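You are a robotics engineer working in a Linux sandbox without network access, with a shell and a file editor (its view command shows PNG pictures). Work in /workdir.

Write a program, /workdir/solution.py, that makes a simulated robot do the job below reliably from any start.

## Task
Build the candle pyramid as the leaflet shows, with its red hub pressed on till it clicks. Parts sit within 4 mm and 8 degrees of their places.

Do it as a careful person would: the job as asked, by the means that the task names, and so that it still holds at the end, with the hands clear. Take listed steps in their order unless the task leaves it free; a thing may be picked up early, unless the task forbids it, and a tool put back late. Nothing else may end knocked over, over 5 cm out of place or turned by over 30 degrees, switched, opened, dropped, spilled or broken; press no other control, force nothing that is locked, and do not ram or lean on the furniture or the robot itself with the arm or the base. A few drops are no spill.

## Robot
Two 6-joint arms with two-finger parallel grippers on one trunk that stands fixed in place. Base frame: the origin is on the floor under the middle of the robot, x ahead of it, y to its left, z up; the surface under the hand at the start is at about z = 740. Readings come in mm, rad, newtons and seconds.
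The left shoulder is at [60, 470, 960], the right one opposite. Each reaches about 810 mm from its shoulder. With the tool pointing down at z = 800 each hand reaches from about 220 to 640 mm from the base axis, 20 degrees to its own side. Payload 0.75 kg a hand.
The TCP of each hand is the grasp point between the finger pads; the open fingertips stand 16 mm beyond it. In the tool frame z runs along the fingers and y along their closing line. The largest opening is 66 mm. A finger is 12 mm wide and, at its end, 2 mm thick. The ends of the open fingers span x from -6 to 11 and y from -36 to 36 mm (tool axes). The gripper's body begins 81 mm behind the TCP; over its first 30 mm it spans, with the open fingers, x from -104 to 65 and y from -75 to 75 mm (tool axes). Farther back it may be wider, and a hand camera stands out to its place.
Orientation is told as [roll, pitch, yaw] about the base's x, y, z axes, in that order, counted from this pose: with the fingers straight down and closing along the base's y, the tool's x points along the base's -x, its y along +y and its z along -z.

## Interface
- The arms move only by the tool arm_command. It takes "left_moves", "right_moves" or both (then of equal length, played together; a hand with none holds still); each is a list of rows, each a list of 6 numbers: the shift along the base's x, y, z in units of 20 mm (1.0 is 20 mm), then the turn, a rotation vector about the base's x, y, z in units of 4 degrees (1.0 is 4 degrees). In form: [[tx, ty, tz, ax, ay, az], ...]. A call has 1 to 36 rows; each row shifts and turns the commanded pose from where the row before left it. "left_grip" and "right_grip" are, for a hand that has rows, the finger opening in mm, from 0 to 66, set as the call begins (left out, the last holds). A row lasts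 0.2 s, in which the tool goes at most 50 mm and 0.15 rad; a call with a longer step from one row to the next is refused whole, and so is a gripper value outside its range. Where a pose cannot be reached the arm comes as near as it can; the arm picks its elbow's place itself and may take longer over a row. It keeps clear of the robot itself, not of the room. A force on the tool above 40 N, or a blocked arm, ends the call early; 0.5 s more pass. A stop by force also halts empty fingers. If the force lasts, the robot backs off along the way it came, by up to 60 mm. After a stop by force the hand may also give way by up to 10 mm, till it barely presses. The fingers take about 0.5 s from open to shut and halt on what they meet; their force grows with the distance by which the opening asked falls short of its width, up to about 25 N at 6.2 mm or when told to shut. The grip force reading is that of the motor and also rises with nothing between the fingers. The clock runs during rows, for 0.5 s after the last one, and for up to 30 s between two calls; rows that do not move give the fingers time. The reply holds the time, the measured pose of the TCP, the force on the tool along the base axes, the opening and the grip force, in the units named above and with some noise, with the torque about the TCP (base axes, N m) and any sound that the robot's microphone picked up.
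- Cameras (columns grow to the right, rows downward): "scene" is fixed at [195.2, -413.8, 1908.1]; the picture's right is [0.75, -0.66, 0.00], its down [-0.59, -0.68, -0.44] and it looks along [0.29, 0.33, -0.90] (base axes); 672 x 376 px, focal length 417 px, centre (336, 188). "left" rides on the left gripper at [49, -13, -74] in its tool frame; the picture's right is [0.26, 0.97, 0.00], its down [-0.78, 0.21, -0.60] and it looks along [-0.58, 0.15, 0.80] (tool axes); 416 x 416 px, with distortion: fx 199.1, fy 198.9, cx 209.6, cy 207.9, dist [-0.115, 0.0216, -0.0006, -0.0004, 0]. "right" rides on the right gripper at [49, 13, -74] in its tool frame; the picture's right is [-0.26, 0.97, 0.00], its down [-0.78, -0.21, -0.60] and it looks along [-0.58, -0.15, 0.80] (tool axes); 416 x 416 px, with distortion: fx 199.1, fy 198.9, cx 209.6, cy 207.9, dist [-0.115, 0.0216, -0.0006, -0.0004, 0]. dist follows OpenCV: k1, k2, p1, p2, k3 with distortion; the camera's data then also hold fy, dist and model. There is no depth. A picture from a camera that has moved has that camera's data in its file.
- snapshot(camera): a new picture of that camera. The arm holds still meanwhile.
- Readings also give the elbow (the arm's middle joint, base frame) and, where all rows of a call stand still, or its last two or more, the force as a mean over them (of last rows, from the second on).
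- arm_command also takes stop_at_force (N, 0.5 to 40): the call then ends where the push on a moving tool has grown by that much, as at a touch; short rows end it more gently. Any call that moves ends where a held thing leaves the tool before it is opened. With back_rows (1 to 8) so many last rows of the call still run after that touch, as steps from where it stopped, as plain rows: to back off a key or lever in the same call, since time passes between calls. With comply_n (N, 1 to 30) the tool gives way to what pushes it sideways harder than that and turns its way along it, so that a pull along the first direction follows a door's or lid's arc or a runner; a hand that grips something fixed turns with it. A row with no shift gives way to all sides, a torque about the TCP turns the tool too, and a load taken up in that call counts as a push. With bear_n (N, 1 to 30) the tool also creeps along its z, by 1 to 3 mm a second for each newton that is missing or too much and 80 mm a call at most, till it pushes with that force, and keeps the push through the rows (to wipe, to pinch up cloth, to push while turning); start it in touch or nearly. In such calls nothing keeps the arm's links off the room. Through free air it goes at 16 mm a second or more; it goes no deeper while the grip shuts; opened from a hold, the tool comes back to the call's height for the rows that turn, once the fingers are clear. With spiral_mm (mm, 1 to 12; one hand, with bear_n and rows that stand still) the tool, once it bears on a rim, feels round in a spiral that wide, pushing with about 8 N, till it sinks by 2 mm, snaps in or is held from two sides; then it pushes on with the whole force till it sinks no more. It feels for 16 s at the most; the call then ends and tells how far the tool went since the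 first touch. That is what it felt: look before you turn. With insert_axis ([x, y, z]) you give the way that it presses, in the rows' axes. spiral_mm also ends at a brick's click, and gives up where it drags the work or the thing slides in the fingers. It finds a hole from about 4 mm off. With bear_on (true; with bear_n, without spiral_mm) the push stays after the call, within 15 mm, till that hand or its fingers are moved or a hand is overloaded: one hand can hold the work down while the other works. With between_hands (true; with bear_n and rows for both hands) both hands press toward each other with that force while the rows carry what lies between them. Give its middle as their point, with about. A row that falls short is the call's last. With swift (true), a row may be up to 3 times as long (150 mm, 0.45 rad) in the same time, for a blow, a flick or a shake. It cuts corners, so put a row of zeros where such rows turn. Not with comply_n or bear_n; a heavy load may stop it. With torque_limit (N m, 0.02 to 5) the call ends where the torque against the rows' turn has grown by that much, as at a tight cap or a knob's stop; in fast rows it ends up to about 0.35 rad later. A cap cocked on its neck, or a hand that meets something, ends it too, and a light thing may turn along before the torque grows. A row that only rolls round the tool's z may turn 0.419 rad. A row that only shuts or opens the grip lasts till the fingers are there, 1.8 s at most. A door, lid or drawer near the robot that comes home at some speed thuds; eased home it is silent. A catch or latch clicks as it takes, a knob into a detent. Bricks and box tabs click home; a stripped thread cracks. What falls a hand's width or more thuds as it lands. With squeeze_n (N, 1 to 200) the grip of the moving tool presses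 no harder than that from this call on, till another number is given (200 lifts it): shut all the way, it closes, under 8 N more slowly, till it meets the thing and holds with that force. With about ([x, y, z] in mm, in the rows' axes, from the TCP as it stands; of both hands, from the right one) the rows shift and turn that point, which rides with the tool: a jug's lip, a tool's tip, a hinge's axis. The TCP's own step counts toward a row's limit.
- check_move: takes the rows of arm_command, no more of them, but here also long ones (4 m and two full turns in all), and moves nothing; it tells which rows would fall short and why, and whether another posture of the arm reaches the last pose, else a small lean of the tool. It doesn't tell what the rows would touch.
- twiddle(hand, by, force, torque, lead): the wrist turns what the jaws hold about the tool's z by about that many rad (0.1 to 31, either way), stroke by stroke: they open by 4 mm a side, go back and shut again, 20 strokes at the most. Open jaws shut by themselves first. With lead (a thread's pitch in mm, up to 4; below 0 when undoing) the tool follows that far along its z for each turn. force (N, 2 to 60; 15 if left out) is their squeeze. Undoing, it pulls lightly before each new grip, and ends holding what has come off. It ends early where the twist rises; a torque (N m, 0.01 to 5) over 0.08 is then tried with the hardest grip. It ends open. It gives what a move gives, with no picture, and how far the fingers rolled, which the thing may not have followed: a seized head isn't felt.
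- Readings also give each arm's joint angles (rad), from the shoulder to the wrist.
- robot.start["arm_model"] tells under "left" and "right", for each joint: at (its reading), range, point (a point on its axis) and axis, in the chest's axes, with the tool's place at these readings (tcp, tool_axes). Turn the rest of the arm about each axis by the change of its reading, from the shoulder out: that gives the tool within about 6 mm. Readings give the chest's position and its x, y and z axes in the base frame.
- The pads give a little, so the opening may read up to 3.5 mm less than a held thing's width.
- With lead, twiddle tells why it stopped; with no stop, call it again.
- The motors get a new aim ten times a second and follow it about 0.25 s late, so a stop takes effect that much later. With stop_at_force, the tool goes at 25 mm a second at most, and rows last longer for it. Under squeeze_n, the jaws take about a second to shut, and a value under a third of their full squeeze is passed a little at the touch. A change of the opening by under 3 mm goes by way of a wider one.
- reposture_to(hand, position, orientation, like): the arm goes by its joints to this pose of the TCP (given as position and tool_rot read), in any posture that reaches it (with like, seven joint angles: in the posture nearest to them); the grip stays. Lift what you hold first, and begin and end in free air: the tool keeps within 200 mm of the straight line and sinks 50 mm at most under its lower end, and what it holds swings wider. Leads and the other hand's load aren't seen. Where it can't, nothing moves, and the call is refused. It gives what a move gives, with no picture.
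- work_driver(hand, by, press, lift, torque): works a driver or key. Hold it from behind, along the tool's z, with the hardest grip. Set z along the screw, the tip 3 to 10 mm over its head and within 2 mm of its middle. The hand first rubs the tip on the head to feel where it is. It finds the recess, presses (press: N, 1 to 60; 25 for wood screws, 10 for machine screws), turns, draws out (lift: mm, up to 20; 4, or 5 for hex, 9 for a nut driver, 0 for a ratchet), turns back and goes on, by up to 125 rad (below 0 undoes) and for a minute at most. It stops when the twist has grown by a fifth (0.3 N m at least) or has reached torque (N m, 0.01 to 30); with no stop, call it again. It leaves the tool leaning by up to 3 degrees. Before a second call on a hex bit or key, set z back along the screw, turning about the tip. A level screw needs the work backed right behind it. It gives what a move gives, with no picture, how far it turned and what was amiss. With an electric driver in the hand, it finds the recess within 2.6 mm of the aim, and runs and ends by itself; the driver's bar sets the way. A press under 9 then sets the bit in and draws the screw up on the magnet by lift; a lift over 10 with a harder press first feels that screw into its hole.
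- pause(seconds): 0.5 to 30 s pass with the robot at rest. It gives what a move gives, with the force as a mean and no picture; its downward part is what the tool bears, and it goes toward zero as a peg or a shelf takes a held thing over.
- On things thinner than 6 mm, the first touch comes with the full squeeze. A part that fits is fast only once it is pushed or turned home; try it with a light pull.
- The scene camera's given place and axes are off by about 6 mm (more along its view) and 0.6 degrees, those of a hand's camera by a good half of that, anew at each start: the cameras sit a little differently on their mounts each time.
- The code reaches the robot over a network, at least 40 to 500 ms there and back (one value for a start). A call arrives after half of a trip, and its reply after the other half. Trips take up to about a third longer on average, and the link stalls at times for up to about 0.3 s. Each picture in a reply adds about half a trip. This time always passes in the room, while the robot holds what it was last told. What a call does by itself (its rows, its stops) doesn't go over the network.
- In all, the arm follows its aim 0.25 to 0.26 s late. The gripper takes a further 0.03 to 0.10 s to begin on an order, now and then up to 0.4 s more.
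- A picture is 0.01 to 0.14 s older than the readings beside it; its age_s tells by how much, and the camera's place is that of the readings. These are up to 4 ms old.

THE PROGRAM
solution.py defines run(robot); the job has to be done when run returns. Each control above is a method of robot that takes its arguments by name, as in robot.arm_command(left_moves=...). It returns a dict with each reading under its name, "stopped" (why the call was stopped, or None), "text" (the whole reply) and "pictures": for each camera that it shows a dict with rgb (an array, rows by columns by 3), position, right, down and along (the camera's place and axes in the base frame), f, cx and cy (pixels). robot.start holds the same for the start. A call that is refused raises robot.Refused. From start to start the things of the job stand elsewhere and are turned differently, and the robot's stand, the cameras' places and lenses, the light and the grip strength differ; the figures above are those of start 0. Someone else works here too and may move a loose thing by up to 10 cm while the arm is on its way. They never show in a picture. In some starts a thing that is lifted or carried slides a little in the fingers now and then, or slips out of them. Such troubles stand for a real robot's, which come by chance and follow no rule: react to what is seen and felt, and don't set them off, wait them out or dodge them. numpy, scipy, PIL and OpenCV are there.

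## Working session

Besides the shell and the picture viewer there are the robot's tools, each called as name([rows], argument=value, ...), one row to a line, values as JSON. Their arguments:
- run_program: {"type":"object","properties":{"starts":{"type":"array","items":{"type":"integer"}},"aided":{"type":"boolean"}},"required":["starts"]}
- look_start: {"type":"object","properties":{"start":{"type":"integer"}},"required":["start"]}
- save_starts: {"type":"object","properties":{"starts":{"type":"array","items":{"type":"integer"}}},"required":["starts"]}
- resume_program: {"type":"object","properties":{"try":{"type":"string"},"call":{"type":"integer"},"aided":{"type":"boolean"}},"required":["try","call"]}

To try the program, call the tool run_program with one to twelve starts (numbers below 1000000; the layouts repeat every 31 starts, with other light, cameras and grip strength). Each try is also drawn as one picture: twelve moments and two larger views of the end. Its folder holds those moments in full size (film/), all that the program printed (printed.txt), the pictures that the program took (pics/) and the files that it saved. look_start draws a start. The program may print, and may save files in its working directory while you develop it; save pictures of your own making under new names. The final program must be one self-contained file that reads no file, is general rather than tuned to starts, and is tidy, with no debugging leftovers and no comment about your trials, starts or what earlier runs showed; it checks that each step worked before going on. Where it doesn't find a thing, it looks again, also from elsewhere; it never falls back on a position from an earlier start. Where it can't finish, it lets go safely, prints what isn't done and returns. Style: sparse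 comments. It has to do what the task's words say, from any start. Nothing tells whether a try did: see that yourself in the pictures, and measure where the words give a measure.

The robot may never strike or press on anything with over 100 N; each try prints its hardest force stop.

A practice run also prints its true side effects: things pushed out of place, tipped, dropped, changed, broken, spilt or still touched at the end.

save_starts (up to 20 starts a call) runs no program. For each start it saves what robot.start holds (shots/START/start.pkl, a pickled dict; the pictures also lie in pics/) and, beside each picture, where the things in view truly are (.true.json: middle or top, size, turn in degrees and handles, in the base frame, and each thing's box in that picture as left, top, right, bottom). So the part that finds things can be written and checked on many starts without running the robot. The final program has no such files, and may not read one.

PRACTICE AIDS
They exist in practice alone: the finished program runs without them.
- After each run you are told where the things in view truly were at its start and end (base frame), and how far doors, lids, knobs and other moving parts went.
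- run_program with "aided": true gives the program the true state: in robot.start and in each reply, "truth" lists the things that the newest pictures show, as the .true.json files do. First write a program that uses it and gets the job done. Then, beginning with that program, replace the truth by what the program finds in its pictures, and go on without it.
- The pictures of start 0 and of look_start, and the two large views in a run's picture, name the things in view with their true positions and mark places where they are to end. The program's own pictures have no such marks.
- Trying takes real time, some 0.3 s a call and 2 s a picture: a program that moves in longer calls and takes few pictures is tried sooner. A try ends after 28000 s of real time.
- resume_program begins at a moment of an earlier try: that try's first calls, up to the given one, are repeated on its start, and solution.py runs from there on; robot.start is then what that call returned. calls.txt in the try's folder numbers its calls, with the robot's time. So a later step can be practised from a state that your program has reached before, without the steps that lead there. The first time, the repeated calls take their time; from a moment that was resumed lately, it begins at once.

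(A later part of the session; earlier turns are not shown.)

View /workdir/v/a.png

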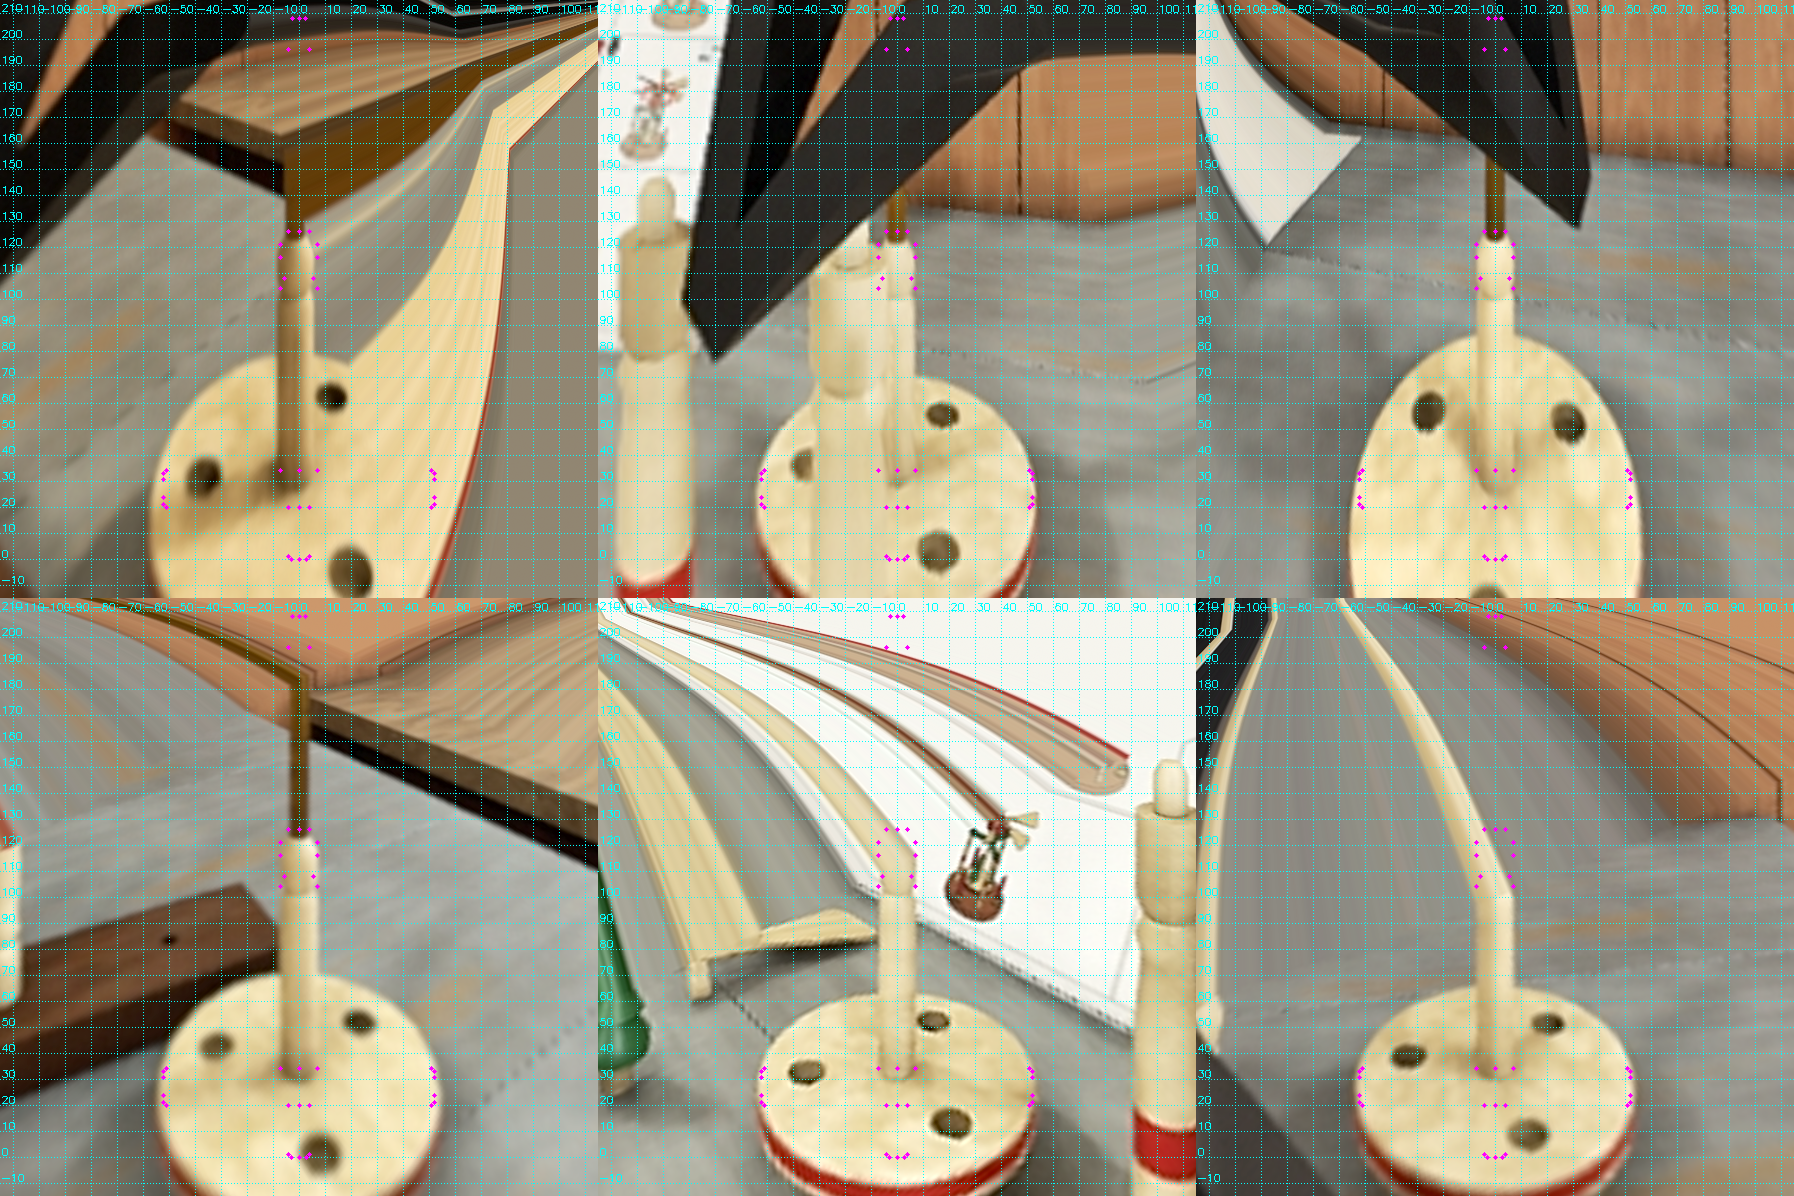

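```bash
cd /workdir; ls; wc -l src/*; cat src/a_math.py src/b_shape.py src/c_parts.py
```

```text
__pycache__
an1.py
an2.py
an3.py
an4.py
an5.py
ba.py
cal_005_start0.pkl
cal_007_start3.pkl
cal_007_start40.pkl
cal_007_start52.pkl
cal_011_start5.pkl
cal_011_start7.pkl
col_012_start62.npz
col_012_start81.npz
col_013_start109.npz
col_013_start110.npz
col_013_start113.npz
col_013_start116.npz
col_013_start97.npz
colours.txt
dev.py
devrun.py
ev1.py
g2.pkl
kin.py
lay.py
lay.txt
lay2.py
mkcal.py
mont.py
pics
rep.py
runs
shots
sim0.py
solution.py
src
start0
t1.py
t10.py
t11.py
t12.py
t13.py
t14.py
t15.py
t16.py
t17.py
t18.py
t19.py
t2.py
t3.py
t4.py
t5.py
t6.py
t7.py
t8.py
t9.py
train.py
v
xlib.py
  146 src/a_math.py
  173 src/b_shape.py
   80 src/c_parts.py
  278 src/d_vision.py
  238 src/e_filter.py
  130 src/f_detect.py
  117 src/g_world.py
  253 src/h_motion.py
 1415 total
"""Builds the candle pyramid with two soft arms.

Every part has a 3D model whose outline is fitted to the pictures.  One Kalman filter holds the poses of all parts
and the errors of both arms, so each picture also calibrates the robot.  While one hand sets a part, the other
watches from the side.
"""
import functools
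import itertools

import cv2
import numpy as np
from scipy.sparse.csgraph import dijkstra
from scipy.spatial import ConvexHull

DEG = np.pi / 180
EX, EY, EZ = np.eye(3)
TABLE_Z = 740.0
HANDS = ("left", "right")
OTHER = {"left": "right", "right": "left"}
norm = np.linalg.norm
cv2.setNumThreads(1)


# ---------------------------------------------------------------- poses

def vec(*values):
    return np.array(values, float)


def unit(v):
    return v / max(norm(v), 1e-12)


def cross(a, b):
    return vec(a[1] * b[2] - a[2] * b[1], a[2] * b[0] - a[0] * b[2], a[0] * b[1] - a[1] * b[0])


def skew(v):
    return np.array([[0, -v[2], v[1]], [v[2], 0, -v[0]], [-v[1], v[0], 0]], float)


def rot(w):
    return cv2.Rodrigues(np.asarray(w, float))[0]


def rotvec(R):
    w = vec(R[2, 1] - R[1, 2], R[0, 2] - R[2, 0], R[1, 0] - R[0, 1]) / 2
    s, c = norm(w), (np.trace(R) - 1) / 2
    if s < 1e-4 and c < 0:
        return cv2.Rodrigues(np.ascontiguousarray(R))[0].ravel()
    return w * (np.arctan2(s, c) / s if s > 1e-12 else 1.0)


def spin(axis, a):
    """Rotation matrices about a coordinate axis, for one angle or many."""
    j, k = (axis + 1) % 3, (axis + 2) % 3
    R = np.zeros(np.shape(a) + (3, 3))
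    R[..., axis, axis] = 1
    R[..., j, j] = R[..., k, k] = np.cos(a)
    R[..., k, j] = np.sin(a)
    R[..., j, k] = -R[..., k, j]
    return R


def rot_x(a):
    return spin(0, a)


def rot_y(a):
    return spin(1, a)


def rot_z(a):
    return spin(2, a)


def wrap(a, period=2 * np.pi):
    return (a + period / 2) % period - period / 2


def heading(v):
    return np.arctan2(v[1], v[0])


def level(a):
    return np.stack([np.cos(a), np.sin(a), 0 * a], -1)


def angle_between(a, b):
    return np.arctan2(norm(cross(a, b)), a @ b)


def turn_onto(a, b):
    return rot(unit(cross(a, b)) * angle_between(a, b))


class Pose:
    """One rigid pose, or an array of them."""
    __slots__ = ("p", "R")

    def __init__(self, p=(0, 0, 0), R=None):
        self.p = np.array(p, float)
        self.R = np.eye(3) if R is None else R
        if self.p.ndim > 1 or self.R.ndim > 2:
            count = np.broadcast_shapes(self.p.shape[:-1], self.R.shape[:-2])
            self.p, self.R = np.broadcast_to(self.p, count + (3,)), np.broadcast_to(self.R, count + (3, 3))

    def __mul__(self, other):
        return Pose(self.p + (self.R @ other.p[..., None])[..., 0], self.R @ other.R)

    def __getitem__(self, index):
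        return Pose(self.p[index], self.R[index])

    def __call__(self, points):
        return np.asarray(points, float) @ self.R.swapaxes(-1, -2) + (self.p[..., None, :] if self.p.ndim > 1 else self.p)

    def inv(self):
        return Pose(-(self.p[..., None, :] @ self.R)[..., 0, :], self.R.swapaxes(-1, -2))

    def local(self, points):
        return (np.asarray(points, float) - self.p) @ self.R

    def shifted(self, d):
        return Pose(self.p + d, self.R)

    def moved(self, twist):
        return Pose(self.p + twist[:3], rot(twist[3:]) @ self.R)

    def twist_to(self, other):
        return np.concatenate([other.p - self.p, rotvec(other.R @ self.R.T)])

    def tilt(self):
        return angle_between(self.R[:, 2], EZ)


def lever(arm):
    """Carries a twist to a point that lies `arm` away."""
    M = np.eye(6)
    M[:3, 3:] = -skew(arm)
    return M


def in_axes(R):
    M = np.zeros((6, 6))
    M[:3, :3] = M[3:, 3:] = R
    return M


# ---------------------------------------------------------------- solids

TABLE, WOOD, DARK, BRASS, CREAM, RED, GREEN, RACK, BLACK, PALE, ANY = range(11)


class Lathe:
    """A solid of revolution; the profile lists (radius, height, material from here on), anticlockwise."""

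    def __init__(self, profile, xy=(0, 0)):
        rows, material = [], None
        for row in profile:
            material = row[2] if len(row) > 2 else material
            rows.append((row[0], row[1], material))
        self.r, self.z, material = np.array(rows, float).T
        self.material = material[:-1].astype(int)
        self.origin = vec(*xy, 0)
        self.dr, self.dz = np.diff(self.r), np.diff(self.z)
        self.flat = np.abs(self.dz) < 1e-6
        self.slope = self.dr / np.where(self.flat, 1, self.dz)
        self.centre = self.origin + EZ * (self.z.min() + self.z.max()) / 2
        self.radius = np.hypot(self.r, self.z - self.centre[2]).max()

    def cast(self, eye, rays):
        o = eye - self.origin
        dx, dy, dz = rays[:, :1], rays[:, 1:2], rays[:, 2:]
        r_eye = self.r[:-1] + self.slope * (o[2] - self.z[:-1])
        a = dx * dx + dy * dy - (self.slope * dz) ** 2
        b = o[0] * dx + o[1] * dy - r_eye * self.slope * dz
        c = o[0] ** 2 + o[1] ** 2 - r_eye ** 2
        with np.errstate(all="ignore"):
            t = c / (np.sign(self.dz) * np.sqrt(b * b - a * c) - b)
            s = (o[2] + t * dz - self.z[:-1]) / self.dz
            f = self.flat
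            if f.any():
                t[:, f] = tf = (self.z[:-1][f] - o[2]) / dz
                s[:, f] = (np.hypot(o[0] + tf * dx, o[1] + tf * dy) - self.r[:-1][f]) / self.dr[f]
            t = np.where((s >= 0) & (s <= 1) & (t > 1), t, np.inf)
        return t.min(1), self.material[t.argmin(1)]

    def edges(self, eye, step):
        o = eye - self.origin
        rho, phi = np.hypot(o[0], o[1]) + 1e-9, heading(o)
        need = self.dz * self.r[:-1] + self.dr * (o[2] - self.z[:-1])
        points, tangents = [], []
        for i in np.flatnonzero(np.abs(need) < np.abs(self.dz) * rho):
            n = max(1, round(np.hypot(self.dr[i], self.dz[i]) / step))
            s = (np.arange(n)[:, None] + 0.5) / n
            half = np.arccos(need[i] / (self.dz[i] * rho))
            for out in (level(phi + half), level(phi - half)):
                along = out * self.dr[i] + EZ * self.dz[i]
                points.append(out * self.r[i] + EZ * self.z[i] + s * along)
                tangents.append(np.broadcast_to(along, (n, 3)))
        last = len(self.dz) - 1
        for i in np.flatnonzero(self.r > 0.8):
            n = max(12, int(2 * np.pi * self.r[i] / step))
            a = np.arange(n) * 2 * np.pi / n
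            below, above = max(i - 1, 0), min(i, last)
            front = [self.dz[k] * rho * np.cos(a) > need[k] for k in (below, above)]
            plain = below != above and self.material[below] == self.material[above]
            a = a[front[0] ^ front[1] if plain else front[0] | front[1]] + phi
            c, s = np.cos(a), np.sin(a)
            points.append(np.stack([self.r[i] * c, self.r[i] * s, 0 * a + self.z[i]], 1))
            tangents.append(np.stack([-s, c, 0 * a], 1))
        return np.concatenate(points) + self.origin, np.concatenate(tangents)

    def distance(self, points):
        d = points - self.origin
        r, z = np.hypot(d[:, :1], d[:, 1:2]) - self.r[:-1], d[:, 2:] - self.z[:-1]
        s = np.clip((r * self.dr + z * self.dz) / (self.dr ** 2 + self.dz ** 2), 0, 1)
        gap = np.hypot(r - s * self.dr, z - s * self.dz).min(1)
        inside = (((z > 0) != (z > self.dz)) & (r < self.slope * z)).sum(1) % 2 == 1
        return np.where(inside, -gap, gap)

    def corners(self):
        ring = np.array([level(a) for a in np.arange(12) * np.pi / 6])
        return np.concatenate([ring * r + EZ * z for r, z in zip(self.r, self.z)]) + self.origin


class Convex:
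    def __init__(self, points, material):
        self.points = np.array(points, float)
        hull = ConvexHull(self.points)
        _, first, face = np.unique(hull.equations.round(3) + 0.0, axis=0, return_index=True, return_inverse=True)
        face = face.ravel()
        self.normals, self.offsets = hull.equations[first, :3], hull.equations[first, 3]
        lines = [(np.delete(tri, k), (face[i], face[j])) for i, tri in enumerate(hull.simplices)
                 for k, j in enumerate(hull.neighbors[i]) if face[i] < face[j]]
        self.ends = self.points[np.array([line[0] for line in lines])]
        self.faces = np.array([line[1] for line in lines])
        self.material = material
        self.centre = (self.points.min(0) + self.points.max(0)) / 2
        self.radius = norm(self.points - self.centre, axis=1).max()

    def cast(self, eye, rays):
        rate = rays @ self.normals.T
        with np.errstate(all="ignore"):
            t = -(self.normals @ eye + self.offsets) / rate
        enter, leave = np.where(rate < 0, t, -np.inf).max(1), np.where(rate > 0, t, np.inf).min(1)
        return np.where((enter <= leave) & (enter > 0), enter, np.inf), np.full(len(rays), self.material)

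    def edges(self, eye, step):
        front = (self.normals @ eye + self.offsets > 0)[self.faces]
        ends = self.ends[front[:, 0] ^ front[:, 1]]
        along = ends[:, 1] - ends[:, 0]
        count = np.round(norm(along, axis=1) / step + 0.2).astype(int)
        line = np.repeat(np.arange(len(ends)), count)
        s = (np.arange(len(line)) - (np.cumsum(count) - count)[line] + 0.5) / count[line]
        return ends[line, 0] + s[:, None] * along[line], along[line]

    def distance(self, points):
        return (points @ self.normals.T + self.offsets).max(1)

    def corners(self):
        return self.points


def box(x, y, z, material, pose=Pose()):
    return Convex(pose(list(itertools.product(x, y, z))), material)


def spot(radius, z, xy=(0, 0), material=DARK):
    return Lathe([(radius, z + 0.05, material), (0, z + 0.05)], xy)


class Shape:
    def __init__(self, *pieces):
        self.pieces = pieces
        self.materials = {int(m) for piece in pieces for m in np.ravel(piece.material)}
        self.corners = np.concatenate([piece.corners() for piece in pieces])
        self.centre = (self.corners.min(0) + self.corners.max(0)) / 2
        self.radius = norm(self.corners - self.centre, axis=1).max() * 1.02

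    def skin(self):
        """Points spread over the surface."""
        eyes = self.centre + 1000 * np.array([*itertools.product((-1, 1), repeat=3), EX, EY, EZ])
        points = np.concatenate([piece.edges(eye, 4)[0] for piece in self.pieces for eye in eyes])
        return points[np.unique((points / 7).round(), axis=0, return_index=True)[1]]

    def distance(self, points, limit):
        """Distance of each point from the solid, exact up to its limit."""
        result = limit.copy()
        for piece in self.pieces:
            near = np.flatnonzero(norm(points - piece.centre, axis=1) - piece.radius < result)
            if len(near):
                result[near] = np.minimum(result[near], piece.distance(points[near]))
        return result


def passes(ball, eye, rays):
    d = ball.centre - eye
    gap = d @ d - ball.radius ** 2
    return np.flatnonzero(rays @ d > (np.sqrt(gap) if gap > 0 else -np.inf))


def cast(scene, eye, rays):
    """Distance, scene index and material that each unit ray meets first; the scene lists (shape, pose)."""
    depth = np.full(len(rays), np.inf)
    owner, material = np.full(len(rays), -1), np.full(len(rays), ANY)
    for k, (shape, pose) in enumerate(scene):
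        o, local = pose.local(eye), rays @ pose.R
        near = passes(shape, o, local)
        local = local[near]
        for piece in shape.pieces if len(near) else ():
            some = passes(piece, o, local)
            if len(some):
                t, m = piece.cast(o, local[some])
                nearer = t < depth[near[some]]
                hit = near[some][nearer]
                depth[hit], owner[hit], material[hit] = t[nearer], k, m[nearer]
    return depth, owner, material


# ---------------------------------------------------------------- the parts (mm, z up as they stand)

PIXEL_ORIGIN = -0.5


def ring(radius, first, count=3):
    return [radius * level(first * DEG + 2 * np.pi * k / count)[:2] for k in range(count)]


PILLAR_HOLES, CUPS = ring(72, 90), ring(80, 30)
BASE = Shape(
    Lathe([(0, 0, WOOD), (98, 0), (100, 2), (100, 17), (97, 19.7), (0, 19.7)]),
    Lathe([(8.8, 19.7, BRASS), (8.8, 40), (5.4, 40, DARK), (0, 40)]),
    *[spot(4.1, 19.7, xy) for xy in PILLAR_HOLES],
    *[Lathe([(14, 19.7, BRASS), (16, 22), (9.5, 22), (9.5, 36), (7.4, 36, DARK), (0, 36)], xy) for xy in CUPS])
PILLAR = Shape(Lathe([(0, 0, CREAM), (2, 0), (3.8, 3), (3.8, 12), (8, 12), (8, 26), (6.5, 29), (7.5, 36), (7.5, 81, RED), (7.5, 92, CREAM),
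                      (7.5, 138), (6.5, 145), (8, 148), (8, 162), (3.8, 162), (3.8, 171), (2, 174), (0, 174)]))
YOKE = Shape(
    Lathe([(0, 0, GREEN), (15, 0), (15, 10), (6.7, 10, DARK), (0, 10)]),
    *[Lathe([(0, 0, GREEN), (10, 0), (10, 10), (5.5, 10, DARK), (0, 10)], xy) for xy in PILLAR_HOLES],
    *[box((12, 65), (-6.1, 6.1), (0.5, 9.5), GREEN, Pose(R=rot_z(heading(xy)))) for xy in PILLAR_HOLES])


TREE_HOLES = ring(35.5, 0)
TURNTABLE = Shape(
    Lathe([(0, 0, BRASS), (3, 0), (4, 1), (4, 20), (0, 20)]),
    Lathe([(0, 20, CREAM), (51, 20), (52, 21), (52, 23.5, RED), (52, 30.5, CREAM), (52, 33), (51, 34), (0, 34)]),
    Lathe([(0, 34, CREAM), (7, 34), (7, 104), (5.6, 108), (7.3, 116), (7, 121), (4, 126), (0, 126)]),
    Lathe([(0, 126, BRASS), (4, 126), (4, 196), (2.5, 208), (0, 208)]),
    *[spot(7, 34, xy) for xy in TREE_HOLES])
TREE = Shape(Lathe([(0, 0, CREAM), (7, 0), (7, 18, GREEN), (13.7, 18), (13.7, 20), (8, 33), (10.7, 33), (5.5, 47), (7.7, 47), (0.7, 64), (0, 64)]))
CANDLE = Shape(Lathe([(0, 0, RED), (6, 0), (7, 1), (7, 68), (2, 75), (0, 75)]))
SLOT_RADIUS = 20.5
HUB = Shape(Lathe([(0, 0, RED), (30, 0), (30, 26), (0, 26)]),
            *[box((SLOT_RADIUS - 4.5, SLOT_RADIUS + 4.5), (-3, 3), (25.9, 26.05), DARK, Pose(R=rot_z(k * np.pi / 3))) for k in range(6)])
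VANE = Shape(
    box((-6, 40), (-4, 4), (0, 8), CREAM), box((-4.2, 4.2), (-2.7, 2.7), (-17, 0), CREAM),
    Convex(Pose((0, 0, 4), rot_x(35 * DEG))([(x, side * y, z) for x, y in ((36, 5), (104, 22), (108.5, 20.5), (110, 17))
                                             for side in (-1, 1) for z in (-1.3, 1.3)]), CREAM))
RACKS = [Shape(box((-x / 2, x / 2), (-y / 2, y / 2), (0, z), RACK)) for x, y, z in ((252, 64, 26), (296, 44, 16), (300, 53, 24))]
LEAFLET = Shape(box((0, 3), (-210, 210), (0, 297), PALE, Pose(R=rot_y(30 * DEG))))


@functools.lru_cache(16)
def fingers(width):
    blade = vec((-1.5, 0, 16), (8.05, 0, 16), (-1.5, 2.55, 16), (8.05, 2.55, 16),
                (-21.9, 5.7, -40), (19.5, 5.7, -40), (-21.9, 26.7, -40), (19.5, 26.7, -40))
    return Shape(*[Convex((blade + EY * width / 2) * (1, side, 1), BLACK) for side in (-1, 1)])


@functools.lru_cache(16)
def hand_body(width):
    root = vec((-22.5, 5, -39), (21, 5, -39), (-22.5, 27, -39), (21, 28, -39),
               (-30, 6, -56), (29, 6, -52), (-30, 30, -56), (29, 31, -52),
               (-28, 6, -74), (24, 6, -74), (-28, 29, -74), (24, 29, -74))
    return Shape(*[Convex((root + EY * width / 2) * (1, side, 1), BLACK) for side in (-1, 1)],
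                 box((-30, 22), (-77, 77), (-97, -72), BLACK), box((-36, 22), (-30, 30), (-230, -97), BLACK),
                 box((-114, -36), (-25, 25), (-136, -97), BLACK))


@functools.lru_cache(16)
def hand_balls(width):
    """The gripper as balls (x, y, z, radius), with a margin that grows away from the fingertips."""
    balls = [(52, y, -79, 19) for y in (-13, 13)] + [(32, 0, -86, 14), (-52, 0, -124, 18), (-10, 0, -115, 38), (-10, 0, -152, 42)]
    balls += [(x, y, -84, 19) for x in (-17, 8) for y in np.linspace(-64, 64, 7)]
    balls += [(x, y, -116, 24) for x in (-97, -76) for y in (-11, 11)]
    for back in (1.8, 7, 14, 24, 36, 51, 68):
        r = min(1.4 + 0.18 * back, 14)
        balls += [(x, side * (width / 2 + min(0.1 * back, 6) + r), 16 - back, r) for side in (-1, 1)
                  for x in np.linspace(-1.5 - 0.365 * back + 0.8 * r, 8.05 + 0.25 * back - 0.8 * r, 3)]
    return np.array(balls)


CAMERA_BODY = Shape(box((26, 70), (-34, 34), (-104, -62), BLACK))
UPPER_LINK, LOWER_LINK = Shape(box((-45, 45), (-45, 45), (0, 345), BLACK)), Shape(box((-42, 42), (-42, 42), (-100, 300), BLACK))
STAND_EDGE = 178, 838
STAND = Shape(box((-400, STAND_EDGE[0]), (-640, 640), (0, STAND_EDGE[1]), BLACK),
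              *[Lathe([(0, 836, BLACK), (105, 836), (75, 900), (60, 1010), (0, 1010)], (60, y)) for y in (-470, 470)])
```

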